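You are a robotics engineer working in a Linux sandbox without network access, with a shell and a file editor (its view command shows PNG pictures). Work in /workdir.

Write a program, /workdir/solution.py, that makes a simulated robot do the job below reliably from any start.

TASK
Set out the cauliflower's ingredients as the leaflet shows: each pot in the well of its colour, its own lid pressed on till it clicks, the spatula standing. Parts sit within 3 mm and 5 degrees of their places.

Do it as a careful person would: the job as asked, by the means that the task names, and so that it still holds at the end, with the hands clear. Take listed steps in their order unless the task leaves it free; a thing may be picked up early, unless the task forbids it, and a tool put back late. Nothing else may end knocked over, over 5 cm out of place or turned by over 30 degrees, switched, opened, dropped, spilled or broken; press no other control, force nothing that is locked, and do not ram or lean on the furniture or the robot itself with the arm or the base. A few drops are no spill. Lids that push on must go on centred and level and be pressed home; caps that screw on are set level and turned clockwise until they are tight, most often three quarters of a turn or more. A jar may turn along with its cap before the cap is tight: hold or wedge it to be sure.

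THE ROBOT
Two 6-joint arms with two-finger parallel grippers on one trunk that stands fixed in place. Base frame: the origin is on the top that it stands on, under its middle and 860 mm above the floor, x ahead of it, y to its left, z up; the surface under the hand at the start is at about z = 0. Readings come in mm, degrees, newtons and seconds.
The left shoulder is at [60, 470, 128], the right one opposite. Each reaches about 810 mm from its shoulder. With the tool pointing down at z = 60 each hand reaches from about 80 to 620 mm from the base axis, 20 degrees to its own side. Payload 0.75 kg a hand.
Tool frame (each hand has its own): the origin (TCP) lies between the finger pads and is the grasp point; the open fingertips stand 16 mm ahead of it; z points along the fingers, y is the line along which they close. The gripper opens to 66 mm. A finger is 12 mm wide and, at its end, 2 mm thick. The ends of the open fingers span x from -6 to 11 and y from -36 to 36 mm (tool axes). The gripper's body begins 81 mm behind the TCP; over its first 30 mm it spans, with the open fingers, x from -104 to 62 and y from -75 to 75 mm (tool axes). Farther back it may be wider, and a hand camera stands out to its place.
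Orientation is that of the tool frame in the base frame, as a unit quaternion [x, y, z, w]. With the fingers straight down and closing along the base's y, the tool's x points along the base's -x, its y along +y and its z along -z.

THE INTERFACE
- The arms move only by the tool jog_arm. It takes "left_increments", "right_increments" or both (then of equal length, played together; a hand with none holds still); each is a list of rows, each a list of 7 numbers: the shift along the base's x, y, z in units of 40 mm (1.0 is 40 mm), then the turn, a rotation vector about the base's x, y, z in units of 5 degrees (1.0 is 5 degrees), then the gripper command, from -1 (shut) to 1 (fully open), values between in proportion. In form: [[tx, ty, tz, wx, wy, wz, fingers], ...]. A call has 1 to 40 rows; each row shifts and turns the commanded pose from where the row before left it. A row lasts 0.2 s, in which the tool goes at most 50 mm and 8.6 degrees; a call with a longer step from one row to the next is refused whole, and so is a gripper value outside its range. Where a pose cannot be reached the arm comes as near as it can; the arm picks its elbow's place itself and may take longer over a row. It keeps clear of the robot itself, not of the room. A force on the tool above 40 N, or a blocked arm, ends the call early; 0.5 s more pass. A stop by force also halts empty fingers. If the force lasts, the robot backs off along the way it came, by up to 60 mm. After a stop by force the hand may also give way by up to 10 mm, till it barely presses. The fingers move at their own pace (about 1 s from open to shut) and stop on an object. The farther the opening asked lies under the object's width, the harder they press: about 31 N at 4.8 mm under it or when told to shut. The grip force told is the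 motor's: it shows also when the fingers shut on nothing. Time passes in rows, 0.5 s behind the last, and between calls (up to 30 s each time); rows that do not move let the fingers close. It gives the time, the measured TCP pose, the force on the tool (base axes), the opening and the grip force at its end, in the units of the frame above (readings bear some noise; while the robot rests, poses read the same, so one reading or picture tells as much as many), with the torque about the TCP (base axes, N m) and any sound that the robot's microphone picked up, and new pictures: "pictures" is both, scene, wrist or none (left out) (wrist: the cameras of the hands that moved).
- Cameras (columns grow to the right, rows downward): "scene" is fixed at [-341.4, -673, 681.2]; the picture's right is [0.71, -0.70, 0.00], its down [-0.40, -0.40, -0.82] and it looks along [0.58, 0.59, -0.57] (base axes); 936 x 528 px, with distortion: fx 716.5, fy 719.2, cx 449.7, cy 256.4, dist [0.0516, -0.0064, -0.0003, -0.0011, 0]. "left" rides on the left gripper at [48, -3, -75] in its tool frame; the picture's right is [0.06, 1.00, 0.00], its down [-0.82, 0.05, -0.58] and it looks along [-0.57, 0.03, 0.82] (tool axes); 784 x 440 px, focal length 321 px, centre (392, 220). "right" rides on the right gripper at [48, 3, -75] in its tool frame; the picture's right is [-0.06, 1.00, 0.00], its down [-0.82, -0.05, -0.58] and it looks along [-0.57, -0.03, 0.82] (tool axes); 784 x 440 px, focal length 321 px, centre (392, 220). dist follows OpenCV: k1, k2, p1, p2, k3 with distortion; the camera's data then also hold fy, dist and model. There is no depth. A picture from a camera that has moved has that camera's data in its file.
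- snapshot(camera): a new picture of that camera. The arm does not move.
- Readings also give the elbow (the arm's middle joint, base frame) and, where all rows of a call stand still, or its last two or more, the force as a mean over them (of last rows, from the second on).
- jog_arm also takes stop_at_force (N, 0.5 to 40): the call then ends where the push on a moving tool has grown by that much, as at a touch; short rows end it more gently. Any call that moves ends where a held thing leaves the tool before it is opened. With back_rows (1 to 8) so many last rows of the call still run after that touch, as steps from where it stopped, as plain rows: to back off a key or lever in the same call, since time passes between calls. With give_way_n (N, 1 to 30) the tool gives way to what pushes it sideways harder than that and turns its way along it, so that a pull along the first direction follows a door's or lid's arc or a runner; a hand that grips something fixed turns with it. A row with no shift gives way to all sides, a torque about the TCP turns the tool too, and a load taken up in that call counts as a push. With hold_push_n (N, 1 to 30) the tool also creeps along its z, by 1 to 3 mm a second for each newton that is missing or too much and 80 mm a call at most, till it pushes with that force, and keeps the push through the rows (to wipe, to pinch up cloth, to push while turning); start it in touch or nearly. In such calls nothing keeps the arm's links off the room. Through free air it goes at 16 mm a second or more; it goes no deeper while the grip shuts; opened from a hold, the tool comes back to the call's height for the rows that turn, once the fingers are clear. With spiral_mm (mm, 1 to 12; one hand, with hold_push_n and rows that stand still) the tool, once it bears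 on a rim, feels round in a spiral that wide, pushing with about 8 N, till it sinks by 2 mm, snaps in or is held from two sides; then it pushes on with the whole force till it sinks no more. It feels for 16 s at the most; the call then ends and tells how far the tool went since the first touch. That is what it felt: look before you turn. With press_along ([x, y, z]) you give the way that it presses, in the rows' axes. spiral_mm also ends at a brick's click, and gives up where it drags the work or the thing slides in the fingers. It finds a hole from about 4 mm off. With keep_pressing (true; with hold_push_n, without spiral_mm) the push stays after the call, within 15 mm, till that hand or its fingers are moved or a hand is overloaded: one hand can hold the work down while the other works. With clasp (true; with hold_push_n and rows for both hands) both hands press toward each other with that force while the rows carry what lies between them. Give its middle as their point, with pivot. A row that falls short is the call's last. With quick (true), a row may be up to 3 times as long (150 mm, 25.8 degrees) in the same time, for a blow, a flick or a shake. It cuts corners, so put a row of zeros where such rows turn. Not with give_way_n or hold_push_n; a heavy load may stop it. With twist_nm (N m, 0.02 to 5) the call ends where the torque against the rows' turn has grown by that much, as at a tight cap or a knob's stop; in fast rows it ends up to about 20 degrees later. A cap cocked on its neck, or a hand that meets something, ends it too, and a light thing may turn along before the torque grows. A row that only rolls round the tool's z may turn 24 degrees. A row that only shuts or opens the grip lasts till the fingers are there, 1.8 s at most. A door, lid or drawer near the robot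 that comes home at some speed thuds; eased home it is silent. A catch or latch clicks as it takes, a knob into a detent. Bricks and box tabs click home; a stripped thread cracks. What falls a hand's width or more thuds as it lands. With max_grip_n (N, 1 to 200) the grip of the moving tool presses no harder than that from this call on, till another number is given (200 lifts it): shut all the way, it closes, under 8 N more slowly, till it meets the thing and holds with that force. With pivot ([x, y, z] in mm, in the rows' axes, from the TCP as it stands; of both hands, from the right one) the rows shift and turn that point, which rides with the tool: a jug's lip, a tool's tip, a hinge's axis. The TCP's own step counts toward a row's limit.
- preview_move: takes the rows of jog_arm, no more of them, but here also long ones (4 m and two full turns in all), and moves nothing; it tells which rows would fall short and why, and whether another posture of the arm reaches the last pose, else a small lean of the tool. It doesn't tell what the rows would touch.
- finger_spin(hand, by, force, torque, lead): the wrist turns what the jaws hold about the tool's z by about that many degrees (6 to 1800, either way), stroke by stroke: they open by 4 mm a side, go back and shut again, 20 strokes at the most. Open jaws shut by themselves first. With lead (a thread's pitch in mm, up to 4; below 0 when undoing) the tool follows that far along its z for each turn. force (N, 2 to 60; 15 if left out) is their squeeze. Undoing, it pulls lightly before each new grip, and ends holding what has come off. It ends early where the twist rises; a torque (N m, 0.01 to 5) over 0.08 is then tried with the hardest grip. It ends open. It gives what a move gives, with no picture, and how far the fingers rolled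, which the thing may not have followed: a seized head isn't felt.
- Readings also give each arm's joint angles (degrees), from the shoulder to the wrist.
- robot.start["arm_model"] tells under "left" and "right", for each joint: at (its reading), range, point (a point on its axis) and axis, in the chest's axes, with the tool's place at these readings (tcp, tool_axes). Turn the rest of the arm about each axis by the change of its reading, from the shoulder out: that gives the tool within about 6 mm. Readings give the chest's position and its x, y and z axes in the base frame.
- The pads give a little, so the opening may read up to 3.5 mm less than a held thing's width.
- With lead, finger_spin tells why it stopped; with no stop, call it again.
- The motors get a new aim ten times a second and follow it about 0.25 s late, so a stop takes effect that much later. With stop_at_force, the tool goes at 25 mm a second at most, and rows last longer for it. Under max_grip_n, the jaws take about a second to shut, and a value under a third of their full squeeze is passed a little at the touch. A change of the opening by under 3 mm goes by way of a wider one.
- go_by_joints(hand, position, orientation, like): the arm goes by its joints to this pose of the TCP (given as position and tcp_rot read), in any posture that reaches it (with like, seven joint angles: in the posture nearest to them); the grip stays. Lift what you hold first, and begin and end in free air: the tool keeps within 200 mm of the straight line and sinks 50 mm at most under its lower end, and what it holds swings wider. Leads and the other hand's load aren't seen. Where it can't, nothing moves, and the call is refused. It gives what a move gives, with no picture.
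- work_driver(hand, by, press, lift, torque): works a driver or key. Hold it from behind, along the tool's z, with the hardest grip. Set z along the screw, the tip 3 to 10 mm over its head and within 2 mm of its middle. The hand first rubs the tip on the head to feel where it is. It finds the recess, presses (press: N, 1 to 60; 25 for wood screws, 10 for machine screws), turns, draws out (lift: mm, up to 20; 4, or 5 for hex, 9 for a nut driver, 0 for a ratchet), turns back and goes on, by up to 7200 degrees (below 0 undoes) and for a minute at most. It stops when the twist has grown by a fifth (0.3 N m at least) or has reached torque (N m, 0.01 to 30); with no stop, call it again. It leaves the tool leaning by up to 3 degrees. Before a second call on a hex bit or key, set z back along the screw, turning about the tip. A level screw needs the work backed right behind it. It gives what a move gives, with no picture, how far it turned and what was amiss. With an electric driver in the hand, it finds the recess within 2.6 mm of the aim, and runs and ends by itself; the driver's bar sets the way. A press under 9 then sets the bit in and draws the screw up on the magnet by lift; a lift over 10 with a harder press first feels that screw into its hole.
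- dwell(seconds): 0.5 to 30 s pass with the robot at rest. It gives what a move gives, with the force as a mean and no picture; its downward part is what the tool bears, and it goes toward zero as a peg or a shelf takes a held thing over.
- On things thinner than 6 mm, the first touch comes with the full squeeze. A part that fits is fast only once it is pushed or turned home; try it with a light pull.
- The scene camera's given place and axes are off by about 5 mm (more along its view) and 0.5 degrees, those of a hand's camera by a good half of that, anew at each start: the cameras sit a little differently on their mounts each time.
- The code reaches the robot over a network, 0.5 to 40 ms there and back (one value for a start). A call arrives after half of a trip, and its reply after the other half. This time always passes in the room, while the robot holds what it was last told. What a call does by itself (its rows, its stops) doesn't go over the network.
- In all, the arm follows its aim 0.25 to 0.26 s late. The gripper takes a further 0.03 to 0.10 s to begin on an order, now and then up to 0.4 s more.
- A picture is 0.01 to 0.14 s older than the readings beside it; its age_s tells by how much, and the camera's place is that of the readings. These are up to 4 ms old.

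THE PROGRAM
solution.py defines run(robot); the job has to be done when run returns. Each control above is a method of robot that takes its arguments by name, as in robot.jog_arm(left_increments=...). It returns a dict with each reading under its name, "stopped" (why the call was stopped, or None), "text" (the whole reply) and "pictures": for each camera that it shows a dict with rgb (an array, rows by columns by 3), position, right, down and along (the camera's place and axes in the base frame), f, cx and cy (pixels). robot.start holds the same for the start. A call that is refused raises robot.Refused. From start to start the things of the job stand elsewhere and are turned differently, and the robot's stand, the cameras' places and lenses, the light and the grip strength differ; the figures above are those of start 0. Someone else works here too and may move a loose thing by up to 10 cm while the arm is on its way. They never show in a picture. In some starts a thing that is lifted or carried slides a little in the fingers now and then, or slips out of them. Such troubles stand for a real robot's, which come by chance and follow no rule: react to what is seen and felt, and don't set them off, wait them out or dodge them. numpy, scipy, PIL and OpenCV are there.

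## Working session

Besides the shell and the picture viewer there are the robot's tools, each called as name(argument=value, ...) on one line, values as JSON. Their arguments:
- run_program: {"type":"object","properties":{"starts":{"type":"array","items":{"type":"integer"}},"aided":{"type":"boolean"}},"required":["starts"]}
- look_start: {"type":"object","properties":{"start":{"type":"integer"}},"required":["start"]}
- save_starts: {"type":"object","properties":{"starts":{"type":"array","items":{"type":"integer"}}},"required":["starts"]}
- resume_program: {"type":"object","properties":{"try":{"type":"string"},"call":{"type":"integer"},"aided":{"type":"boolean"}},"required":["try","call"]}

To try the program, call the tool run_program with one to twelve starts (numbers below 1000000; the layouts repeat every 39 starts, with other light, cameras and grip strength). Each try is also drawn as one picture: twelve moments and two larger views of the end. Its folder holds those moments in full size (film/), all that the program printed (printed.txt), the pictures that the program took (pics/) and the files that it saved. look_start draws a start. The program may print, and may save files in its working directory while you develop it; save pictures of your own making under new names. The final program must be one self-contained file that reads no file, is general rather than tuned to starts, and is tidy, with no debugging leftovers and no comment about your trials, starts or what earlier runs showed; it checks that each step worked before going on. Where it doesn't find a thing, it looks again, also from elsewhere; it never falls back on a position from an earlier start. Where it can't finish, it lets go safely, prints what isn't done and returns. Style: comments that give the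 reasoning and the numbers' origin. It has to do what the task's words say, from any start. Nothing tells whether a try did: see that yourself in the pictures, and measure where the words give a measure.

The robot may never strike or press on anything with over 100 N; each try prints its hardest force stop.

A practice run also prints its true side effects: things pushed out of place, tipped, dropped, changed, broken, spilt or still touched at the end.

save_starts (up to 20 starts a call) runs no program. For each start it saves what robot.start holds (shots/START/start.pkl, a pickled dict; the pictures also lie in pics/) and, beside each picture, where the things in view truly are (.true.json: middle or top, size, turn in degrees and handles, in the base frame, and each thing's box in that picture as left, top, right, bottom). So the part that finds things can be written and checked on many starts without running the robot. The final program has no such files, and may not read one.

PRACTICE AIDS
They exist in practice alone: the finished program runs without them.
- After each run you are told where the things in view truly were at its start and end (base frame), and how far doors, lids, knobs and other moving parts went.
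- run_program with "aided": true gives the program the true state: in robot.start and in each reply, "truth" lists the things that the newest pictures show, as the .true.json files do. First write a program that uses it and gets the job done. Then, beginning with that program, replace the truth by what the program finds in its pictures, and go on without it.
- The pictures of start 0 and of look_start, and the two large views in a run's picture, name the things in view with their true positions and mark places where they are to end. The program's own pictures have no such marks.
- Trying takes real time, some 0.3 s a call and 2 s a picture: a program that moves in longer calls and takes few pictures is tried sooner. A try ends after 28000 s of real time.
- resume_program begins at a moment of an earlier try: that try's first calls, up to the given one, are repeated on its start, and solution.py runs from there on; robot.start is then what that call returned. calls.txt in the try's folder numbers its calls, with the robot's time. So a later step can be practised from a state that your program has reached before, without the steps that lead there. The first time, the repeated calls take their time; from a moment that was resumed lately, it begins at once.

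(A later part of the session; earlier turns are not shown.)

```bash
cd /workdir; cat build.sh; cat dev/drop4.py
```

```text
#!/bin/bash
# build.sh: development build; build.sh final: strips the lines marked #dbg
cd /workdir
if [ "$1" = final ]; then cat src/*.py | grep -v '#dbg$' > solution.py; else cat src/*.py dev/dbg.py > solution.py; fi
python3 -m py_compile solution.py && wc -l solution.py

# development only: lets some parts fall in mid-carry, to exercise the recovery
_travel = Station.travel
def _dropping(self, arm, end, picture=True):
    if "drops" not in _STATE:
        rng = np.random.default_rng(int(abs(sum(arm.robot.start["left_position"]) * 1000 + arm.robot.start["right_force"][0] * 77777)))
        _STATE["rng"] = rng
        _STATE["drops"] = {"pink spatula", COLOURS[rng.integers(7)] + (" lid" if rng.random() < .6 else " pot")}
    if self.grip and self.grip.part.name in _STATE["drops"]:
        _STATE["drops"].discard(self.grip.part.name)
        arm.local = np.zeros(6)
        cost, path = self.room().route(arm, arm.pose, end, self.grip.loaded(), 22)
        if path:
            k = min(int(_STATE["rng"].integers(7, 18)), len(path) - 5)
            arm.follow(path[:k], rest=0)
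            tilt = (10 if self.grip.part.kind == "spatula" else 20) * DEG
            for w in spokes(EZ, 8)[_STATE["rng"].permutation(8)]:
                to = path[k].nudged(np.r_[0, 0, 12, w * tilt])
                if all(arm.ease(p) > 0 and self.room().clearance(arm, p, self.grip.loaded()) > 14 for p in arm.line(path[k], to, 22)):
                    arm.follow(arm.line(path[k], to, 22), rest=0); path = [to] * 30
                    break
            arm.opening = self.grip.opening
            try: arm.follow(path[k:k + 3], rest=0)
            finally: arm.set_fingers(0.0); arm.set_fingers(0.0)
            note("DROPPED", self.grip.part.name, k, (arm.pose @ self.grip.held).p)
            raise Trouble("test drop of " + self.grip.part.name)
    return _travel(self, arm, end, picture)
Station.travel = _dropping
```

```bash
cd /workdir && cat src/10_base.py src/20_vision.py
```

```text
"""Sets out the ingredient block: seven pots into their wells, their lids on, the spatula in.

The arms are soft and read their pose some degrees wrong, while a pot has 0.8 mm of room in its
well. So each hand first calibrates itself on the block's coloured rings, and every pick and
placement is then measured with the hand's camera and corrected before anything is touched.

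Units are mm and radians. Positions are in the station frame unless noted: its origin lies on the
table under the block's middle, x points to the leaflet and y along the rows, to the orange well.
"""
import re
from itertools import product

import cv2
import numpy as np
from scipy.spatial.transform import Rotation

cv2.setNumThreads(1)

DEG = np.pi / 180
EX, EY, EZ = np.eye(3)

# The kit, measured in calibrated hand-camera pictures.
BOARD = (130.0, 410.0, 12.0)        # half sizes in x and y, height of the top
BLOCK = (90.0, 155.0, 48.0)
WELLS = {                           # x, y, radius of what goes in
    "purple": (48, -116, 17), "teal": (48, -44, 22), "yellow": (48, 32, 22),
    "orange": (48, 112, 27), "green": (-40, -75, 17), "red": (-40, -4, 17),
    "blue": (-40, 75, 22), "pink": (-45, -132, 6)}
COLOURS = [c for c in WELLS if c != "pink"]     # the leaflet's order: back row, then front row
RING = (1.8, 5.6)                   # a well's painted ring, beyond the radius of what goes in
WELL_FLOOR, WELL_PLAY = 32.0, 0.8
POT_HEIGHT, POT_WALL, POT_CHAMFER = 40.0, 2.4, 2.2
LID_HEIGHT, LID_DISC = 16.0, 10.0   # a disc with a plug beneath it
PLUG_INSET = 5.0                    # how much less the radius is at the plug's end
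LID_OVERHANG, LID_LABEL = 0.5, 0.722    # the label's radius is a share of the lid's
SPATULA_LENGTH, HANDLE_RADIUS = 125.0, 6.0
BLADE, BLADE_ROUNDING = np.array([25.0, 8.0, 40.0]), 3.2
HOLDER = (85.0, -370.0, 14.0, 34.0)     # the spatula's stand on the board: x, y, radius, top


class Trouble(Exception):
    """A step did not work; the caller looks again and tries anew."""


def unit(v):
    return v / (np.linalg.norm(v, axis=-1, keepdims=True) + 1e-12)


def length(v):
    return float(np.linalg.norm(v))


def cross(a, b):
    """np.cross without its overhead, which would dominate the many small fits."""
    return a[..., [1, 2, 0]] * b[..., [2, 0, 1]] - a[..., [2, 0, 1]] * b[..., [1, 2, 0]]


def angle(a, b):
    return float(np.arccos(np.clip(unit(a) @ unit(b), -1, 1)))


def wrap(a):
    return (a + np.pi) % (2 * np.pi) - np.pi


def ramp(x, low, high):
    return np.clip((x - low) / (high - low), 0, 1)


def outside(*gaps):
    """Distance from a body, given the distances beyond each pair of its faces."""
    gaps = np.array(gaps)
    return np.linalg.norm(np.maximum(gaps, 0), axis=0) + np.minimum(gaps.max(0), 0)


def rotation(v):
    return cv2.Rodrigues(np.asarray(v, float))[0]


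def rotvec(R):
    return cv2.Rodrigues(np.ascontiguousarray(R))[0].ravel()


def turn_onto(a, b):
    """The least rotation that takes direction a to direction b."""
    return rotation(unit(cross(a, b)) * angle(a, b))


def spokes(axis, count):
    """Evenly spread unit vectors square to the axis."""
    first = unit(cross(axis, EX if abs(axis[0]) < 0.8 else EY))
    a = np.arange(count)[:, None] * 2 * np.pi / count
    return np.cos(a) * first + np.sin(a) * cross(axis, first)


class Pose:
    """A rigid frame; @ chains frames or maps points out of the frame."""

    def __init__(self, p=(0, 0, 0), R=np.eye(3)):
        self.p, self.R = np.asarray(p, float), R

    def __matmul__(self, other):
        if isinstance(other, Pose):
            return Pose(self.p + self.R @ other.p, self.R @ other.R)
        return np.asarray(other, float) @ self.R.T + self.p

    def __add__(self, shift):
        return Pose(self.p + shift, self.R)

    @property
    def axis(self):
        return self.R[:, 2]

    def inverse(self):
        return Pose(-self.R.T @ self.p, self.R.T)

    def nudged(self, step):
        """Shifted by step[:3] and turned about its own origin by step[3:]."""
        return Pose(self.p + step[:3], rotation(step[3:]) @ self.R)

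    def step_to(self, other):
        return np.r_[other.p - self.p, rotvec(other.R @ self.R.T)]


def level(pose):
    """The nearest pose that only shifts along the table and turns about the vertical."""
    return Pose(pose.p * [1, 1, 0], rotation(np.arctan2(pose.R[1, 0], pose.R[0, 0]) * EZ))


class Block:
    """The block with its wells. It lies loose on the board, so its pose is kept up to date."""

    def __init__(self, pose=Pose()):
        self.pose = pose

    def well(self, colour, z=BLOCK[2]):
        return self.pose @ [*WELLS[colour][:2], z]

    def ring(self, colour, beyond=RING[1], count=48):
        return self.well(colour) + (WELLS[colour][2] + beyond) * spokes(EZ, count)

    def ground(self, points):
        """Heights of the surface under points: block, board or table."""
        on_block = np.all(abs(self.pose.inverse() @ points)[..., :2] < BLOCK[:2], -1)
        on_board = np.all(abs(points[..., :2]) < BOARD[:2], -1)
        return np.maximum(on_block * BLOCK[2], on_board * BOARD[2])


# ---------------------------------------------------------------------------------- pictures

# Hue (degrees), its half range, and the least saturation where dark and where bright, after white
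# balance. Board and walnut share the hues of yellow and orange; highlights bleach every paint.
PAINT = {"purple": (272, 28, 0.24, 0.20), "teal": (182, 26, 0.28, 0.24),
         "yellow": (54, 14, 0.48, 0.38), "orange": (26, 10, 0.58, 0.40),
         "green": (118, 38, 0.26, 0.20), "red": (-2, 14, 0.46, 0.30),
         "blue": (222, 18, 0.30, 0.26), "pink": (325, 28, 0.17, 0.17),
         "wood": (40, 16, 0.2, 0.16)}
# The rings' colours under neutral light, against which a camera's cast is measured.
NEUTRAL = {"purple": (123, 83, 166), "teal": (49, 139, 146), "green": (84, 153, 80),
           "blue": (58, 95, 182), "red": (184, 66, 62)}

# A finger in the tool frame, y counted outward from half the opening; triangulated from pictures
# of the open and the shut gripper. First its three clean silhouette edges, each with the side on
# which the background lies, then the corners of its blade and of its root.
FINGER_EDGES = [((9.1, 1.5, 15.5), (18.1, 22, -30), (1, 1, 1)),
                ((9.1, 0, 15.5), (-0.7, 0, 15.5), (0, -1, 0)),
                ((-0.7, 0, 15.5), (-17.6, 4.7, -30), (-1, -1, 0))]
FINGER_HULLS = [np.array(corners, float) for corners in (
    [(9.1, 0, 15.5), (9.1, 1.5, 15.5), (-0.7, 0, 15.5), (-0.7, 1.5, 15.5),
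     (20.5, 4, -42), (20.5, 27.5, -42), (-28, 7, -58), (-28, 30, -58)],
    [(21, 4, -38), (21, 33, -38), (27, 4, -47), (27, 33, -47), (28, 4, -60), (28, 33, -60)])]


def paint_share(rgb, colour):
    """How surely (0 to 1) each pixel shows the given paint, a white label or a black finger."""
    hue, sat, value = cv2.split(cv2.cvtColor(rgb, cv2.COLOR_RGB2HSV))
    if colour == "white":
        return ramp(sat, 0.32, 0.2) * ramp(value, 70, 110)
    if colour == "black":
        return ramp(value, 110, 70)
    middle, half, dark, bright = PAINT[colour]
    least = dark + (bright - dark) * ramp(value, 130, 200)
    off = np.abs((hue - middle + 180) % 360 - 180)
    return (ramp(off, half + 4, half - 4) * ramp(sat, least - 0.07, least + 0.07)
            * ramp(sat * value, 14, 28))


class View:
    """A hand camera's picture with the camera's pose (axes: right, down, along)."""

    def __init__(self, picture, pose, balance):
        self.rgb = cv2.GaussianBlur(np.asarray(picture["rgb"], np.uint8), (0, 0), 0.6)
        self.focal, self.centre = picture["f"], np.array([picture["cx"], picture["cy"]])
        self.pose, self.balance = pose, balance
        self.whole = np.zeros(self.rgb.shape[:2], np.uint8)
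        self.whole[4:-4, 4:-4] = 1
        self.clear = self.whole.copy()      # the fingers get blanked in this one
        self.paints = {}
        # Glare is clipped before the camera's gain, so labels and highlights are equally bright.
        self.white = np.maximum(np.percentile(self.rgb[::3, ::3], 99.7, (0, 1)), 170).astype(np.float32)

    def project(self, points):
        local = (points - self.pose.p) @ self.pose.R
        return local[..., :2] / np.maximum(local[..., 2:], 1.0) * self.focal + self.centre

    def scale(self, point):
        """Pixels per mm at a point."""
        return self.focal / max((point - self.pose.p) @ self.pose.axis, 1.0)

    def on_level(self, pixels, z):
        rays = (pixels - self.centre) / self.focal @ self.pose.R.T[:2] + self.pose.axis
        return self.pose.p + rays * (z - self.pose.p[2]) / np.minimum(rays[..., 2:], -0.05)

    def colours(self, pixels=None):
        rgb = self.rgb
        if pixels is not None:
            rgb = cv2.remap(rgb, pixels.astype(np.float32), None, cv2.INTER_LINEAR)
        return rgb * self.balance.astype(np.float32)

    def share(self, rgb, colour):
        """As paint_share, but also for pink with its red clipped, which white balance turns lilac."""
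        share = paint_share(rgb, colour)
        if colour != "pink":
            return share
        red, green, blue = np.moveaxis(rgb / self.balance / self.white, -1, 0)
        return np.maximum(share, ramp(red, 0.93, 0.98) * ramp(np.minimum(red, blue) - green, 0.03, 0.07))

    def paint(self, colour):
        if colour not in self.paints:
            self.paints = {colour: self.share(self.colours(), colour).astype(np.float32)}
        return self.paints[colour]

    def shows(self, pixels, mask=None):
        mask = self.clear if mask is None else mask
        column, row = np.clip(np.round(pixels), 0, np.array(mask.shape[::-1]) - 1).astype(int).T
        return mask[row, column] > 0

    def cover(self, mask, points, margin):
        """Blanks the convex body with these corners in the mask."""
        if np.min((points - self.pose.p) @ self.pose.axis) > 2:
            hull = cv2.convexHull(np.round(self.project(points)).astype(np.int32))
            cv2.fillConvexPoly(mask, hull, 0)
            cv2.polylines(mask, [hull], True, 0, 2 * margin + 1)

    def blobs(self, colour, mask):
        """Middle (pixels) and convex outline of each patch of a paint."""
        patch = ((self.paint(colour) > 0.5) & (mask > 0)).astype(np.uint8)
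        patch = cv2.morphologyEx(patch, cv2.MORPH_CLOSE, np.ones((3, 3), np.uint8))
        for contour in cv2.findContours(patch, cv2.RETR_EXTERNAL, cv2.CHAIN_APPROX_SIMPLE)[0]:
            hull = cv2.convexHull(contour)
            m = cv2.moments(hull)
            if m["m00"] > 60:
                yield np.array([m["m10"], m["m01"]]) / m["m00"], hull

    def labels(self, colour, radius):
        """The middle (pixels) of each white disc of a radius that is rimmed with a paint's hue.

        Glare can bleach a lid beyond the paint test; against its own label it still shows its hue.
        """
        pale = (self.rgb / self.white).min(2) * self.clear
        contours = [contour for least in (0.93, 0.8) for contour in cv2.findContours(
            (pale > least).astype(np.uint8), cv2.RETR_LIST, cv2.CHAIN_APPROX_NONE)[0]]
        for contour in contours:
            area = -cv2.contourArea(contour, oriented=True)     # holes count as negative
            if area < 100:
                continue
            middle, axes, _ = cv2.fitEllipse(contour)
            sizes = np.array(cv2.fitEllipse(self.on_level(contour, 20)[..., :2].astype(np.float32))[1])
            is_ellipse = abs(area / (np.prod(axes) * np.pi / 4) - 1) < 0.06
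            if is_ellipse and min(abs(sizes / (2 * radius) - 1)) < 0.11:
                label, rim = (np.median(self.colours(middle + k * (contour - middle))[:, 0], 0)
                              for k in (0.85, 1.2))
                hue, sat, _ = cv2.cvtColor((rim / (label + 1))[None, None], cv2.COLOR_RGB2HSV)[0, 0]
                wanted, half = PAINT[colour][:2]
                if sat > 0.1 and abs(wrap((hue - wanted) * DEG)) < (half + 14) * DEG:
                    yield np.array(middle)

    def normals(self, points, tangents, outward):
        """The outward directions in the picture, square to a model's edges."""
        pixels = self.project(points)
        normal = unit(self.project(points + 0.1 * tangents) - pixels)[:, ::-1] * [1, -1]
        side = np.sum(normal * (self.project(points + 0.1 * outward) - pixels), 1, keepdims=True)
        return normal * np.where(side < 0, -1, 1)

    def best_shift(self, points, tangents, outward, colour, reach):
        """The shift (pixels, up to reach) that lays most of a model's edges on the paint's border."""
        grid = np.linspace(-reach, reach, 17)
        shifts = np.stack(np.meshgrid(grid, grid), -1).reshape(-1, 1, 2)
        pixels = self.project(points) + shifts
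        across = max(1.5, reach / 8) * self.normals(points, tangents, outward)
        within, beyond = (cv2.remap(self.paint(colour), at.astype(np.float32), None, cv2.INTER_LINEAR)
                          for at in (pixels - across, pixels + across))
        return shifts[np.argmax(np.sum(within * (1 - beyond), 1)), 0]

    def edges(self, points, tangents, outward, colour, reach, mask=None, crease=0.0, glossy=0.0):
        """Seeks the paint's border across each model edge point, within reach pixels.

        A crease may have the same paint on both sides. A glossy wall mirrors its surroundings, so
        there any sharp border counts for a little. Gives for the points in view: the point, the
        offset's gradient by the point's position, the offset in pixels and the edge's quality.
        """
        pixels = self.project(points)
        seen = self.shows(pixels, mask)
        points, pixels, tangents, outward = (a[seen] for a in (points, pixels, tangents, outward))
        crease, glossy = ((a + np.zeros(len(seen)))[seen, None] for a in (crease, glossy))
        if not len(points):
            return points, points, np.zeros(0), np.zeros(0)
        normal = self.normals(points, tangents, outward)
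        steps = np.arange(-reach - 2.5, reach + 2.6, 0.5)
        rgb = self.colours(pixels[:, None] + normal[:, None] * steps[:, None])
        share = self.share(rgb, colour)
        # A highlight may bleach a rim altogether; orange and yellow fade once their red is clipped.
        bleached = np.maximum(ramp(rgb.min(2), 160, 210) * (colour != "black"), ramp(
            rgb[..., 0] / self.balance[0] / self.white[0], 0.9, 0.96) * (colour in ("orange", "yellow")))
        lit = np.maximum(share, 0.6 * bleached)
        within = np.maximum(lit[:, :-8], lit[:, 2:-6])
        beyond = np.minimum(share[:, 8:], share[:, 6:-2])
        jump = np.linalg.norm(rgb[:, 6:-2] - rgb[:, 2:-6], axis=2)
        border = np.maximum(np.clip(within - (0.8 - 0.45 * crease) * beyond, 0, 1),
                            glossy * np.minimum(0.35, 14 / np.maximum(jump, 1)) * (1 - beyond + within))
        steps, each = steps[4:-4], np.arange(len(points))
        score = border * jump + 0.02 * glossy * jump
        best = 1 + np.argmax((score / (1 + (steps / (reach + 1)) ** 2))[:, 1:-1], 1)
        before, at, after = (jump[each, best + k] for k in (-1, 0, 1))
        peak = np.clip((after - before) / (2 * np.maximum(2 * at - before - after, 1e-3)), -1, 1)
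        quality = np.maximum(ramp(border[each, best], 0.15, 0.6), 0.45 * glossy[:, 0]) * ramp(at, 8, 24)
        depth = np.maximum((points - self.pose.p) @ self.pose.axis, 1.0)
        slant = np.sum(normal * (pixels - self.centre), 1) / self.focal
        gradient = np.c_[normal, -slant] @ self.pose.R.T * (self.focal / depth)[:, None]
        return points, gradient, steps[best] + 0.5 * peak, quality


def robust_step(edges, pivot, spread, pull, reach):
    """One outlier-proof least-squares step of a rigid model towards its measured edges.

    spread is the expected error of each of the six coordinates and pull the step back to the
    expected pose. Gives the step and the information that the edges alone hold.
    """
    points, gradient, offset, quality = (np.concatenate(a) for a in zip(*edges))
    J = np.hstack([gradient, cross(points - pivot, gradient)])
    prior, step = 1 / np.asarray(spread) ** 2, np.zeros(6)
    tolerance = max(0.6, reach / 4)
    for widen in (2, 1, 1):
        weight = quality / (1 + ((offset - J @ step) / (tolerance * widen)) ** 2) / tolerance ** 2
        information = (J.T * weight) @ J
        step = np.linalg.solve(information + np.diag(prior), J.T @ (weight * offset) + prior * pull)
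    return step, information


def agreement(edges, tolerance=1.3):
    """For each edge point, how well (0 to 1) the picture bears it out."""
    return np.concatenate([quality * ramp(np.abs(offset), 1.6 * tolerance, 0.6 * tolerance)
                           for _, _, offset, quality in edges])


def fit_rings(view, block, spread, hidden=(), reaches=(8, 4, 2, 2)):
    """Fits the block's rings; hidden lists the corners of bodies that stand in the way.

    Gives the camera's pose, the information on it, how many rings fit well, and how many should.
    """
    mask = view.clear.copy()
    for corners in hidden:
        view.cover(mask, corners, 4)
    expected, radial = view.pose, spokes(EZ, 48)

    def measure(reach):
        return [view.edges(block.ring(c), cross(EZ, radial), radial, c, reach, mask) for c in WELLS]

    for reach in reaches:
        # Moving the camera is the same as moving the block the opposite way about the camera.
        step, information = robust_step(measure(reach), view.pose.p, spread,
                                        -view.pose.step_to(expected), reach)
        view.pose = view.pose.nudged(-step)
    edges = measure(2)
    count = sum(min(1.0, agreement([e]).sum() / 30) for e in edges)
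    fitted, view.pose = view.pose, expected
    return fitted, information, count, sum(min(1.0, len(e[0]) / 36) for e in edges)


def find_block(view):
    """The camera's pose in the block's frame, from a view whose own pose is only roughly level.

    Any two patches of different paints propose a place for the block; the proposal that meets
    most other patches is then made exact on the rings. None if no block is in the picture.
    """
    patches = []
    for colour in COLOURS:
        for middle, hull in view.blobs(colour, view.clear):
            point = view.on_level(middle, BLOCK[2])
            radius = np.sqrt(cv2.contourArea(hull) / np.pi) / view.scale(point)
            if 0.55 < radius / (WELLS[colour][2] + RING[1]) < 1.4:
                patches.append((complex(*WELLS[colour][:2]), complex(*point[:2]), middle))
    wells, places = (np.array([p[k] for p in patches]) for k in (0, 1))
    best = (4, None)
    for i in range(len(patches)):
        for j in np.flatnonzero(wells[:i] != wells[i]):
            turn = (places[i] - places[j]) / (wells[i] - wells[j])
            miss = np.abs(places[i] + turn * (wells - wells[i]) - places)
            merit = np.sum(ramp(miss, 20, 8))
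            if 0.8 < abs(turn) < 1.25 and merit > best[0]:
                best = (merit, np.flatnonzero(miss < 14))
    if best[1] is None:
        return None
    points = np.array([[wells[i].real, wells[i].imag, BLOCK[2]] for i in best[1]])
    matrix = np.array([[view.focal, 0, view.centre[0]], [0, view.focal, view.centre[1]], [0, 0, 1]])
    solved, turn, shift = cv2.solvePnP(points, np.array([patches[i][2] for i in best[1]]), matrix,
                                       None, flags=cv2.SOLVEPNP_SQPNP)
    if not solved:
        return None
    rough, view.pose = view.pose, Pose(shift.ravel(), rotation(turn.ravel())).inverse()
    pose, _, count, _ = fit_rings(view, Block(), [30] * 3 + [0.1] * 3, reaches=(10, 8, 6, 4, 2, 2))
    view.pose = rough
    return pose if count > 3.8 and pose.p[2] > BLOCK[2] else None


def colour_cast(view, block):
    """Channel gains that bring the rings in a well-placed view to their neutral colours."""
    ratios = []
    for colour, neutral in NEUTRAL.items():
        pixels = view.project(block.ring(colour, np.mean(RING), 36))
        pixels = pixels[view.shows(pixels)]
        if len(pixels) > 12:
            seen = np.median(view.colours(pixels[None])[0], 0) / view.balance
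            ratios.append(np.log(np.array(neutral) / np.maximum(seen, 1)))
    # Glare greys every ring; over rings of opposite hues that cancels, and the cast remains.
    if len(ratios) < 4:
        return None
    cast = np.mean(ratios, 0)
    return cast - cast.mean()


def fit_fingers(view, width):
    """Where the open fingers are in a view whose pose is given in the tool frame.

    Gives the camera's true place in the tool frame, or None if the edges do not fit.
    """
    share = np.linspace(0.1, 0.9, 14)[:, None]
    lines = [(((np.array(a) + share * np.subtract(b, a)) + [0, width / 2, 0]) * [1, side, 1],
              np.tile(unit(np.subtract(b, a)) * [1, side, 1], (len(share), 1)),
              np.tile(np.multiply(out, [1, side, 1]), (len(share), 1)))
             for a, b, out in FINGER_EDGES for side in (-1, 1)]
    given = view.pose
    for reach in (36, 24, 12, 6, 3, 3):
        edges = [view.edges(*line, "black", reach) for line in lines]
        step, _ = robust_step(edges, view.pose.p, [6] * 3 + [1e-5] * 3,
                              -view.pose.step_to(given), reach)
        view.pose = view.pose + -step[:3]
    return view.pose.p if agreement(edges, 2.0).mean() > 0.5 else None
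```

```bash
cd /workdir && cat src/40_parts.py
```

```text
# ------------------------------------------------------------------------------------- parts


def upright(top, axis=EZ):
    """The pose of a round part whose top lies at a point."""
    return Pose(top, turn_onto(EZ, axis) if axis[2] > -0.999 else DOWN)


class Part:
    """Something to be put in place. Its frame lies in the middle of its top, z out of the top."""

    def __init__(self, block, kind, colour, radius, height):
        self.block, self.kind, self.colour, self.name = block, kind, colour, f"{colour} {kind}"
        self.radius, self.height = radius, height
        self.pose, self.last_seen = None, None
        self.placed = False
        self.handled = False    # it has been in a hand, so it may be anywhere, in any posture
        self.snapped = False    # a lid that has clicked onto its pot
        self.sightings = []     # views that show it where it now is
        self.attempts, self.tried = 0, []   # carries begun, and tool poses of those that failed

    def middle(self, pose=None):
        return (pose or self.pose) @ (-self.height / 2 * EZ)

    def lose(self):
        self.last_seen = self.pose or self.last_seen
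        self.pose, self.placed, self.sightings = None, False, []

    def gaps(self, pose):
        """How far each point of the shape is above the surface beneath it."""
        corners = pose @ self.shape
        return corners[:, 2] - self.block.ground(corners)

    def resting(self, middle, axis):
        """The pose with this axis that stands on whatever surface is under its lowest point."""
        pose = self.posed(middle + axis * self.height / 2, axis)
        heights = (pose @ self.shape)[:, 2]
        return pose + -EZ * self.gaps(pose)[heights < heights.min() + 1].min()

    def edges(self, view, pose, reach, held=False):
        """Measures the outline. A held part lies before the fingers, not behind them."""
        points, tangents, outward, crease, glossy = self.outline(view, pose, reach, held)
        return view.edges(points, tangents, outward, self.colour, reach,
                          view.whole if held else view.clear, crease, glossy)

    def slid(self, view, pose):
        """The pose shifted on its level to where the outline best meets the paint's border."""
        middle, outline = self.middle(pose), self.outline(view, pose, 0, False)[:3]
        shift = view.best_shift(*outline, self.colour, 11 * view.scale(middle))
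        return pose + (view.on_level(view.project(middle) + shift, middle[2]) - middle)

    def fit(self, views, pose, shift, turn, reach_mm, held=False):
        """Fits the pose to the views, expecting it to be off by about shift and turn."""
        expected, spread = pose, np.r_[np.ones(3) * shift, np.ones(3) * turn]
        for share in (1, 0.6, 0.3) + (0.2,) * held + (0, 0):
            reaches = [int(max(2, min(share * reach_mm * v.scale(pose.p), 30))) for v in views]
            edges = [self.edges(v, pose, reach, held) for v, reach in zip(views, reaches)]
            pose = pose.nudged(robust_step(edges, pose.p, spread, pose.step_to(expected),
                                           max(reaches))[0])
        return pose

    def fit_held(self, view, held):
        """Merit and pose of the part in the fingers, from a view placed in the tool frame.

        Between parallel pads it can slide along x and z and turn about y, and little else. It
        rarely does, so the farther a fit strays from what was expected, the better it must be.
        """
        tries = []
        for slide, turn, handicap in ((0.8, 0.015, 0), (2.5, 0.08, 0.04), (6, 0.3, 0.1)):
            for tipped in (0, -turn, turn) if handicap > 0.05 else (0,):
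                pose = self.fit([view], held.nudged(np.array([0, 0, 0, 0, tipped, 0])),
                                np.array([slide, 0.5, slide]), np.array([0.02, turn, 0.02]),
                                1 + slide, held=True)
                tries.append((self.merit([view], pose, held=True) - handicap, pose))
        return max(tries, key=lambda t: t[0])

    def merit(self, views, pose, held=False):
        """The share of the part's looks that the views bear out; little if little is in view."""
        found, faces = [], []
        for view in views:
            tolerance = max(1.0, 0.45 * view.scale(pose.p))
            found.append(agreement([self.edges(view, pose, int(2 + tolerance), held)], tolerance))
            faces.append(self.face_agreement(view, pose))
        found, faces = np.concatenate(found), [f for f in faces if f is not None]
        return found.sum() / max(len(found) + 4, 55) * (0.4 + 0.6 * np.mean(faces or [0.8]))

    def oddness(self, pose):
        """How unlikely (0 to about 0.3) it is that the part has come to rest in this pose."""
        gaps, corners = self.gaps(pose), pose @ self.shape
        if self.handled and np.all(self.block.ground(corners) == BLOCK[2]):
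            # A well may hold it at any angle. It may lie on another pot, which stands 24 mm proud;
            # but a bare pot with its pale filling also looks a little like a lid.
            is_lid = self.kind == "lid"
            on_pot = is_lid or any(length((self.middle(pose) - self.block.well(c))[:2]) < WELLS[c][2]
                                   for c in COLOURS if c != self.colour)
            return (0.3 * (gaps.min() < WELL_FLOOR - BLOCK[2] - 4) + 0.1 * (pose.axis[2] < -0.5)
                    + 0.4 * ramp(gaps.min() - 24 * on_pot, 4, 12) + 0.12 * is_lid)
        tilt = np.arccos(min(abs(pose.axis[2]), 1))
        # To lean, it needs an edge under it or beside it.
        wider = corners + 6 * unit((corners - corners.mean(0)) * [1, 1, 0])
        unpropped = 8 * DEG < tilt < 82 * DEG and np.ptp(self.block.ground(wider)) == 0
        return (0.2 * ramp(abs(gaps.min()), 3, 9) + 0.15 * unpropped
                + (0.03 if self.handled and self.kind == "lid" else 0.15) * (pose.axis[2] < -0.5))

    def mimicry(self, view, pose):
        """How far (0 to 1) the outline merely traces the ring or the painted floor of the well."""
        pixels, well = view.project(self.outline(view, pose, 0, False)[0]), self.block.well(self.colour)
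        traced = [abs(np.linalg.norm((view.on_level(pixels, z) - well)[:, :2], axis=1)
                      - WELLS[self.colour][2] - beyond) < 1.3
                  for z, beyond in ((BLOCK[2], RING[1]), (WELL_FLOOR, 0))]
        return ramp(np.any(traced, 0).mean(), 0.25, 0.45)

    def belief(self, views, pose):
        return self.merit(views, pose) - self.oddness(pose) - 0.4 * self.mimicry(views[-1], pose)

    def overlaps(self, pose, other):
        """Whether in this pose the part would be well inside another one."""
        x, y, z = other.pose.inverse() @ self.middle(pose) + other.height / 2 * EZ
        z += 13 * (self.kind == other.kind == "pot")    # it may stand on the filling, under the rim
        return (outside(np.hypot(x, y) - other.radius, abs(z) - other.height / 2)
                < min(self.radius, self.height / 2) - 5)

    def in_sight(self, view, pose=None):
        """The share of the part that lies in the view's clear area."""
        return view.shows(view.project((pose or self.pose) @ self.shape)).mean()

    def paint_shown(self, view):
        """The share of the part's silhouette that shows its paint."""
        elsewhere = view.clear.copy()
        view.cover(elsewhere, self.pose @ self.shape, 0)
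        pixels = view.paint(self.colour)[view.clear > elsewhere]
        return pixels.sum() / max(len(pixels), 1)

    def miss(self, pose):
        """How far a pose is from the part's place: at its middle, and in angle."""
        return length(self.middle(pose) - self.middle(self.home)), angle(pose.axis, EZ)


class Round(Part):
    """A pot or a lid."""

    def __init__(self, block, kind, colour):
        is_lid = kind == "lid"
        super().__init__(block, kind, colour, WELLS[colour][2] + LID_OVERHANG * is_lid,
                         LID_HEIGHT if is_lid else POT_HEIGHT)
        self.side = LID_DISC if is_lid else POT_HEIGHT      # height of the full-width cylinder
        self.chamfer = 0 if is_lid else POT_CHAMFER
        self.wall = (0.5 * is_lid, self.side - self.chamfer)    # depths between which it is straight
        self.entry = LID_HEIGHT - LID_DISC if is_lid else BLOCK[2] - WELL_FLOOR
        self.patch = (self.radius, self.height / 2)     # size and depth of its painted part
        rim = spokes(EZ, 20)
        self.shape = np.vstack([rim * self.radius - z * EZ for z in np.arange(0, self.side + 1, 10)]
                               + [rim * (self.radius - PLUG_INSET) - self.height * EZ] * is_lid)

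    posed = staticmethod(upright)

    def take_in(self, pot):
        """A lid that has snapped on takes its pot along, so the two become one tall part."""
        self.name, self.height, self.entry = f"{pot.name} with its lid", pot.height + LID_DISC, pot.entry
        self.shape = np.vstack([self.shape, pot.shape - LID_DISC * EZ])

    @property
    def home(self):
        top = WELL_FLOOR + POT_HEIGHT + LID_DISC * (self.kind == "lid")
        return upright(self.block.well(self.colour, top))

    def turns(self, pose, count):
        """Rotations that are as good as the pose's; those with a level y come first."""
        across = cross(EZ, pose.axis)
        first = unit(across) if length(across) > 0.05 else EY
        first = unit(first - (first @ pose.axis) * pose.axis)
        frame = np.column_stack([cross(first, pose.axis), first, pose.axis])
        return [frame @ about_z(k * 2 * np.pi / count) for k in range(count)]

    def outline(self, view, pose, reach, held):
        """The silhouette, the rim, and the label's or the filling's border.

        A held part is often over a well or a pot of its own paint: its wall is then sought only
        once its top has settled where it must be.
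        """
        axis, r, eye = pose.axis, self.radius, view.pose.p - pose.p
        out = spokes(axis, 64 if held else 40)
        along, facing = cross(axis, out), out @ eye > r
        top_seen, foot_seen = axis @ eye > 0, axis @ eye < -self.side
        with_wall = not (held and top_seen and reach > 3)
        sets = []       # points, tangents, outward, crease, glossy

        def circle(radius, depth, keep, outward, crease, glossy):
            sets.append([np.broadcast_to(a, shape)[keep] for a, shape in zip(
                (radius * out - depth * axis, along, outward, crease, glossy),
                [out.shape] * 3 + [len(out)] * 2)])

        circle(r, self.wall[0], (facing | top_seen) & (with_wall | ~facing),
               out if top_seen else axis, facing & top_seen, facing & (not top_seen))
        # The far edge of a lid's underside is hidden where the plug stands before it.
        plug_seen = self.height == LID_HEIGHT and not top_seen
        hidden = plug_seen & (out @ eye * (LID_HEIGHT - LID_DISC) < PLUG_INSET * (axis @ eye + LID_DISC))
        if with_wall:
            # Seen from the side, the far edge of the foot's chamfer makes the silhouette.
            beyond = self.chamfer * (abs(out @ eye) > abs(axis @ eye + self.side))[:, None]
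            circle(r - beyond, self.wall[1] + beyond, facing | (foot_seen & ~hidden),
                   out if foot_seen else -axis, facing & foot_seen, facing & (not foot_seen))
        if plug_seen:
            circle(r - PLUG_INSET, LID_HEIGHT, facing | foot_seen, out if foot_seen else -axis, 1, 1)
        if top_seen and self.kind == "lid":
            circle(r * LID_LABEL, 0, facing | True, -out, 0, 0)
        elif top_seen:      # beyond the far inner edge lies the inner wall, with no clear border
            circle(r - POT_WALL, 0, out @ eye > r - POT_WALL, -out, 1, 0)
        aside = eye - (eye @ axis) * axis
        if length(aside) > 1.3 * r and with_wall:
            depths = np.arange(3, self.side - 1, 4)[:, None] * axis
            ones = np.ones(len(depths))
            for sign in (-1, 1):
                flank = rotation(sign * np.arccos(r / length(aside)) * axis) @ unit(aside)
                sets.append((r * flank - depths, np.outer(ones, axis), np.outer(ones, flank),
                             0 * ones, ones))
        points, tangents, outward, crease, glossy = (np.concatenate(a) for a in zip(*sets))
        return pose.p + points, tangents, outward, crease, glossy

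    def face_agreement(self, view, pose):
        """How well the end that faces the camera looks as it should; None if it is edge-on."""
        top_seen = (view.pose.p - self.middle(pose)) @ pose.axis > 0
        centre = pose.p if top_seen else pose.p - self.height * pose.axis
        eye = unit(view.pose.p - centre)
        steep = eye @ pose.axis if top_seen else -eye @ pose.axis
        filling = self.kind == "pot" and top_seen and pose.axis[2] > 0.5
        if filling:     # it shows behind the near rim
            centre = centre + 0.3 * self.radius * (eye - steep * pose.axis)
        radii = [0.3] if filling else [0.6] if self.kind == "lid" else [0.25, 0.5, 0.7]
        rim = self.radius * spokes(pose.axis, 12)
        pixels = view.project(centre + np.vstack([r * rim for r in radii]))
        pixels = pixels[view.shows(pixels)]
        if steep < (0.7 if filling else 0.3) or len(pixels) < 6:
            return None
        rgb = view.colours(pixels[None])
        painted = paint_share(rgb, self.colour).mean()
        if self.kind == "lid":
            return min(1.0, 1.2 * paint_share(rgb, "white").mean()) if top_seen else painted
        if filling:
            return 0.8 if self.colour == "yellow" else 1 - painted      # butter is yellow itself
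        # A toppled pot: the brightness of its foot varies by a tenth, that of its mouth by a third.
        brightness = np.log(rgb.max(2) + 1)
        plain = painted * ramp(np.mean(abs(brightness - np.median(brightness))), 0.28, 0.14)
        return 1 - plain if top_seen else plain

    def settled(self, views, pose):
        """The pose made exact if the part evidently stands or lies flat on a surface."""
        axis, middle = pose.axis, self.middle(pose)
        if abs(axis[2]) > np.cos(9 * DEG):
            axis, turn = EZ * np.sign(axis[2]), 1e-4
        elif abs(axis[2]) < np.sin(9 * DEG):
            axis, turn = unit(axis * [1, 1, 0]), np.array([1e-4, 1e-4, 0.1])
        else:
            return pose
        height = self.middle(self.resting(middle, axis))[2]
        if abs(height - middle[2]) > 11:
            return pose
        # A picture tells the direction to a thing better than its distance.
        flat = self.resting(views[-1].on_level(views[-1].project(middle), height), axis)
        flat = self.fit(views, flat, np.array([3, 3, 0.3]), turn, 2.5)
        return flat if self.belief(views, flat) > self.belief(views, pose) - 0.06 else pose

    def guesses(self, view, pixel):
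        """Poses from which to start fitting: upright, leaning, lying and upside down."""
        ring = spokes(EZ, 8)
        standing = [EZ] + [unit(0.7 * way + EZ) for way in ring[::2]]
        lying = list(ring) if self.kind == "pot" or self.handled else []
        for axis in standing + lying + [-axis for axis in standing if self.handled]:
            middle = view.on_level(pixel, 20)
            for _ in range(2):
                middle = view.on_level(pixel, self.middle(self.resting(middle, axis))[2])
            yield self.resting(middle, axis)
        for raised in (11, 24):     # on another pot's filling, or on its rim
            middle = view.on_level(pixel, BLOCK[2] + raised + self.height / 2)
            if self.handled and self.block.ground(middle) == BLOCK[2]:
                yield upright(middle + self.height / 2 * EZ)
        from_home = length(view.project(self.middle(self.home)) - pixel) / view.scale(self.home.p)
        if self.handled and from_home < 30:
            yield self.home
            yield self.home + self.entry * EZ


class Spatula(Part):
    """A rounded blade on a round handle. Its x runs across the blade, its y through it."""

    def __init__(self, block):
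        super().__init__(block, "spatula", "pink", BLADE[0] / 2, SPATULA_LENGTH)
        self.entry, self.patch = BLOCK[2] - WELL_FLOOR, (14, BLADE[2] / 2)
        signs = np.array([(x, y, z) for x in (-1, 1) for y in (-1, 1) for z in (-1, 1)])
        self.core = signs * (BLADE / 2 - BLADE_ROUNDING) - BLADE[2] / 2 * EZ
        self.shape = np.vstack([signs * BLADE / 2 - BLADE[2] / 2 * EZ] + [
            HANDLE_RADIUS * spokes(EZ, 8) - z * EZ for z in np.linspace(BLADE[2], self.height, 4)])

    @property
    def home(self):
        """As in the leaflet, the blade stands along the rows."""
        top = self.block.well("pink", WELL_FLOOR + self.height)
        return Pose(top, self.block.pose.R @ about_z(np.pi / 2))

    def posed(self, top, axis):
        across = unit(cross(EZ, axis)) if axis[2] < 0.99 else EY
        return Pose(top, np.column_stack([across, cross(axis, across), axis]))

    def turns(self, pose, count=2):
        """Either face will do. A fallen one is taken by its round handle, so its roll is left out."""
        R = pose.R if pose.axis[2] > 0.7 else self.posed(pose.p, pose.axis).R
        return [R, R @ about_z(np.pi)]

    def miss(self, pose):
        return super().miss(pose)[0], min(length(rotvec(R @ self.home.R.T)) for R in self.turns(pose))

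    def gaps(self, pose):
        foot = pose @ (-self.height * EZ)
        in_hole = length((foot - self.block.well("pink"))[:2]) < 8
        return super().gaps(pose) + in_hole * self.entry

    def oddness(self, pose):
        gap, foot = abs(self.gaps(pose).min()), pose @ (-self.height * EZ)
        from_hole = min(length((foot - hole)[:2]) for hole in (HOLDER[:3], self.block.well("pink")))
        unpropped = self.handled and pose.axis[2] > 0.7 and from_hole > 15
        return 0.2 * ramp(gap, 4, 12) + 0.4 * ramp(gap, 12, 30) + 0.1 * unpropped

    def outline(self, view, pose, reach, held):
        """The blade's silhouette."""
        corners, sets = pose @ self.core, []
        pixels = view.project(corners).astype(np.float32)
        hull = corners[cv2.convexHull(pixels, returnPoints=False).ravel()]
        for a, b in zip(hull, np.roll(hull, -1, 0)):
            count = max(1, int(length(b - a) / 2))
            out = unit(cross(b - a, a - view.pose.p))
            out = out * np.sign(out @ (a - corners.mean(0)))
            sets += [(a + (k + 0.5) / count * (b - a) + BLADE_ROUNDING * out, unit(b - a), out)
                     for k in range(count)]
        return (*map(np.array, zip(*sets)), 0, 0)

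    def handle_edges(self, view, pose, reach, held):
        """Measures the handle where the blade leaves it free."""
        eye = view.pose.p - pose.p
        flank = unit(cross(pose.axis, eye))
        sets = [(pose.p - depth * pose.axis + HANDLE_RADIUS * side, pose.axis, side)
                for depth in np.arange(BLADE[2] + 4, self.height - self.entry * (not held), 5)
                for side in (flank, -flank)]
        sets += [(pose.p - self.height * pose.axis + HANDLE_RADIUS * out, cross(pose.axis, out), out)
                 for out in spokes(pose.axis, 32) if held and out @ eye > HANDLE_RADIUS]
        mask = view.clear.copy()
        view.cover(mask, pose @ self.shape[:8], 0)
        return view.edges(*map(np.array, zip(*sets)), "wood", reach, mask, glossy=1)

    def edges(self, view, pose, reach, held=False):
        """Measures the blade and, once that has settled, the handle."""
        blade = super().edges(view, pose, reach, held)
        if reach > 8 and not held:
            return blade
        return [np.concatenate(pair) for pair in zip(blade, self.handle_edges(view, pose, reach, held))]

    def face_agreement(self, view, pose):
        pixels = view.project(pose @ np.array([(x, 0, -z) for x in (-8, 0, 8) for z in (8, 20, 32)]))
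        pixels = pixels[view.shows(pixels)]
        return view.share(view.colours(pixels[None]), self.colour).mean() if len(pixels) else None

    def merit(self, views, pose, held=False):
        """The blade looks the same either way round, so of a lying spatula the handle has to show."""
        merit = super().merit(views, pose, held)
        if pose.axis[2] > 0.7 or held:
            return merit
        handle = np.concatenate([agreement([self.handle_edges(v, pose, 4, held)], 2.0) for v in views])
        return merit * (0.5 + 0.5 * ramp(handle.sum() / (len(handle) + 6), 0.05, 0.2))

    def fit(self, views, pose, shift, turn, reach_mm, held=False):
        """A lying spatula is kept near its level: one view of the small blade tells little of that."""
        if abs(pose.axis[2]) < 0.2 and not held and len(views) == 1:
            shift, turn = np.minimum(shift, [4, 4, 0.4]), np.minimum(turn, [0.03, 0.03, 0.3])
        return super().fit(views, pose, shift, turn, reach_mm, held)

    def lying(self, view, pixel, way):
        """How it can lie on a flat surface with its blade at a pixel, pointing a level way.

        The blade is thinner than the handle, so it tips to either side till its edge touches.
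        Or it stands on that edge, which lifts that end of the handle.
        """
        ground = self.block.ground(view.on_level(pixel, 20) - 40 * way)
        on_edge = (BLADE[0] / 2 - HANDLE_RADIUS) / (self.height - BLADE[2])
        for roll, slope in ((11 * DEG, 0), (-11 * DEG, 0), (90 * DEG, on_edge)):
            axis, lift = unit(way + slope * EZ), slope * (self.height - BLADE[2] / 2)
            middle = view.on_level(pixel, ground + HANDLE_RADIUS + lift)
            pose = self.posed(middle + BLADE[2] / 2 * axis, axis)
            yield Pose(pose.p, pose.R @ about_z(roll))

    def leaning(self, view, pixel, way):
        """The same with one end on the board and the other propped on the block, 36 mm higher."""
        for z, slope, upper_end in ((BLOCK[2] + 12, 0.4, 0), (BOARD[2] + 12, -0.4, self.height)):
            axis = unit(way + slope * EZ)
            pose = self.posed(view.on_level(pixel, z) + BLADE[2] / 2 * axis, axis)
            if self.block.ground(pose @ (-upper_end * EZ)) == BLOCK[2]:
                yield pose

    def settled(self, views, pose):
        """The pose made exact if the spatula evidently lies on a flat surface."""
        pose = self.fit(views, pose, 2, 0.05, 2)
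        if abs(pose.axis[2]) > 0.25:
            return pose
        pixel = views[-1].project(pose @ (-BLADE[2] / 2 * EZ))
        flats = [self.fit(views, flat, np.array([3, 3, 0.05]), np.array([1e-4, 1e-4, 0.1]), 2.5)
                 for flat in self.lying(views[-1], pixel, unit(pose.axis * [1, 1, 0]))]
        return max([pose] + flats, key=lambda p: self.belief(views, p) - 0.08 * (p is pose))

    def guesses(self, view, pixel):
        """Standing in the holder or in the block, turned any way; or lying as the blade's sides run."""
        for floor in (BOARD[2], WELL_FLOOR):
            top = view.on_level(pixel, floor + self.height - BLADE[2] / 2) + BLADE[2] / 2 * EZ
            for turn in np.arange(4) * np.pi / 4:
                yield Pose(top, about_z(turn))
        pink = view.on_level(np.argwhere(view.paint(self.colour) * view.clear > 0.5)[:, ::-1], 20)
        blade = pink[np.linalg.norm(pink - view.on_level(pixel, 20), axis=1) < BLADE[2], :2]
        if self.handled and len(blade):
            turn = cv2.minAreaRect(blade.astype(np.float32))[2] * DEG
            for way in spokes(EZ, 8) @ about_z(turn).T:
                yield from self.lying(view, pixel, way)
                yield from self.leaning(view, pixel, way)


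def on_table(point):
    """Whether a point lies where parts can be: short of leaflet and wall, hob and bowl."""
    far = 215 if abs(point[1]) < 200 else 330
    return -330 < point[0] < far and -560 < point[1] < 520


def identify(starts, others, views, view):
    """Which of the parts and poses to start from leads to the best fit: belief, part, pose.

    The other parts may mislead: oil in the teal pot looks green, for one.
    """
    tries = []
    for part, pose in starts:
        pose = part.fit([view], pose, 4, 0.25, 4)
        tries.append((part.merit([view], pose) - 0.5 * part.oddness(pose), part, pose))
    tries.sort(key=lambda t: -t[0])
    judged = []
    for first, part, pose in tries[:5]:
        if first > 0.6 * tries[0][0]:
            seen = [v for v in views if v is not view and part.in_sight(v, pose) > 0.7] + [view]
            for refit in [pose] + [part.fit(seen, pose, reach, 0.2, reach) for reach in (2.5, 6)]:
                refit = part.settled(seen, refit)
                clash = any(part.overlaps(refit, other) for other in others)
                judged.append((part.belief(seen, refit) - 0.25 * clash, part, refit))
    return max(judged, key=lambda t: t[0], default=(0, None, None))


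def patches(own, others, view):
    """Where the view may show a loose part of one colour: promise, pixel, and a label's lid."""
    loose, mask = [p for p in own if not p.placed], view.clear.copy()
    colour, size = loose[0].colour, loose[0].patch[0]
    # A well and a pot in it have the same paint; only what was handled can have got there.
    if not any(p.handled for p in loose):
        view.cover(mask, loose[0].block.ring(colour), 2)
        for part in own:
            if part.placed:
                view.cover(mask, part.pose @ part.shape, 3)
    for pixel, hull in view.blobs(colour, mask):
        points = [view.on_level(pixel, z) for z in ((10, 125) if colour == "pink" else (25, 25))]
        share = np.sqrt(cv2.contourArea(hull) / np.pi) / size / [view.scale(p) for p in points]
        if any(map(on_table, points)) and share[0] > 0.55 and share[1] < 2.2:
            whole = view.shows(hull[:, 0] + 4 * unit(hull[:, 0] - pixel), mask).mean()
            yield whole ** 4 * min(share[1], 1) ** 2 * np.sqrt(view.scale(points[0])), pixel, None
    for part in others:
        view.cover(mask, part.pose @ part.shape, 0)
    for lid in (p for p in loose if p.kind == "lid"):
        for pixel in view.labels(colour, LID_LABEL * lid.radius):
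            point = view.on_level(pixel, 20)
            if on_table(point) and view.shows(pixel[None], mask)[0]:
                yield 0.7 * np.sqrt(view.scale(point)), pixel, lid


def detect(parts, colour, views, earlier=()):
    """Seeks the loose parts of a colour in the views. Gives {part: (merit, pose)}.

    Earlier views help to judge and to fit what is found, but are not searched themselves.
    """
    own = [p for p in parts if p.colour == colour]
    loose, others = [p for p in own if not p.placed], [p for p in parts if p.pose and p not in own]
    candidates = [(view, *patch) for view in views if loose for patch in patches(own, others, view)]
    found = {}
    for view, _, pixel, lid in sorted(candidates, key=lambda c: -c[1])[:12]:
        if any(merit > 0.6 and length(view.project(pose @ (-part.patch[1] * EZ)) - pixel)
               < part.radius * view.scale(pose.p) for part, (merit, pose) in found.items()):
            continue
        if lid:     # the pixel is the middle of its top
            starts = [(lid, upright(view.on_level(pixel, pose.p[2]), pose.axis))
                      for pose in lid.guesses(view, pixel) if pose.axis[2] > 0.5]
        else:
            starts = [(part, part.slid(view, pose))
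                      for part in loose for pose in part.guesses(view, pixel)]
        merit, part, pose = identify(starts, others, [*earlier, *views], view)
        if merit > max(0.4, found.get(part, (0,))[0]):
            found[part] = (merit, pose)
    if len(found) == 2:
        worse, better = sorted(found, key=lambda p: found[p][0])
        if length(worse.middle(found[worse][1]) - better.middle(found[better][1])) < worse.radius:
            del found[worse]
    return found
```

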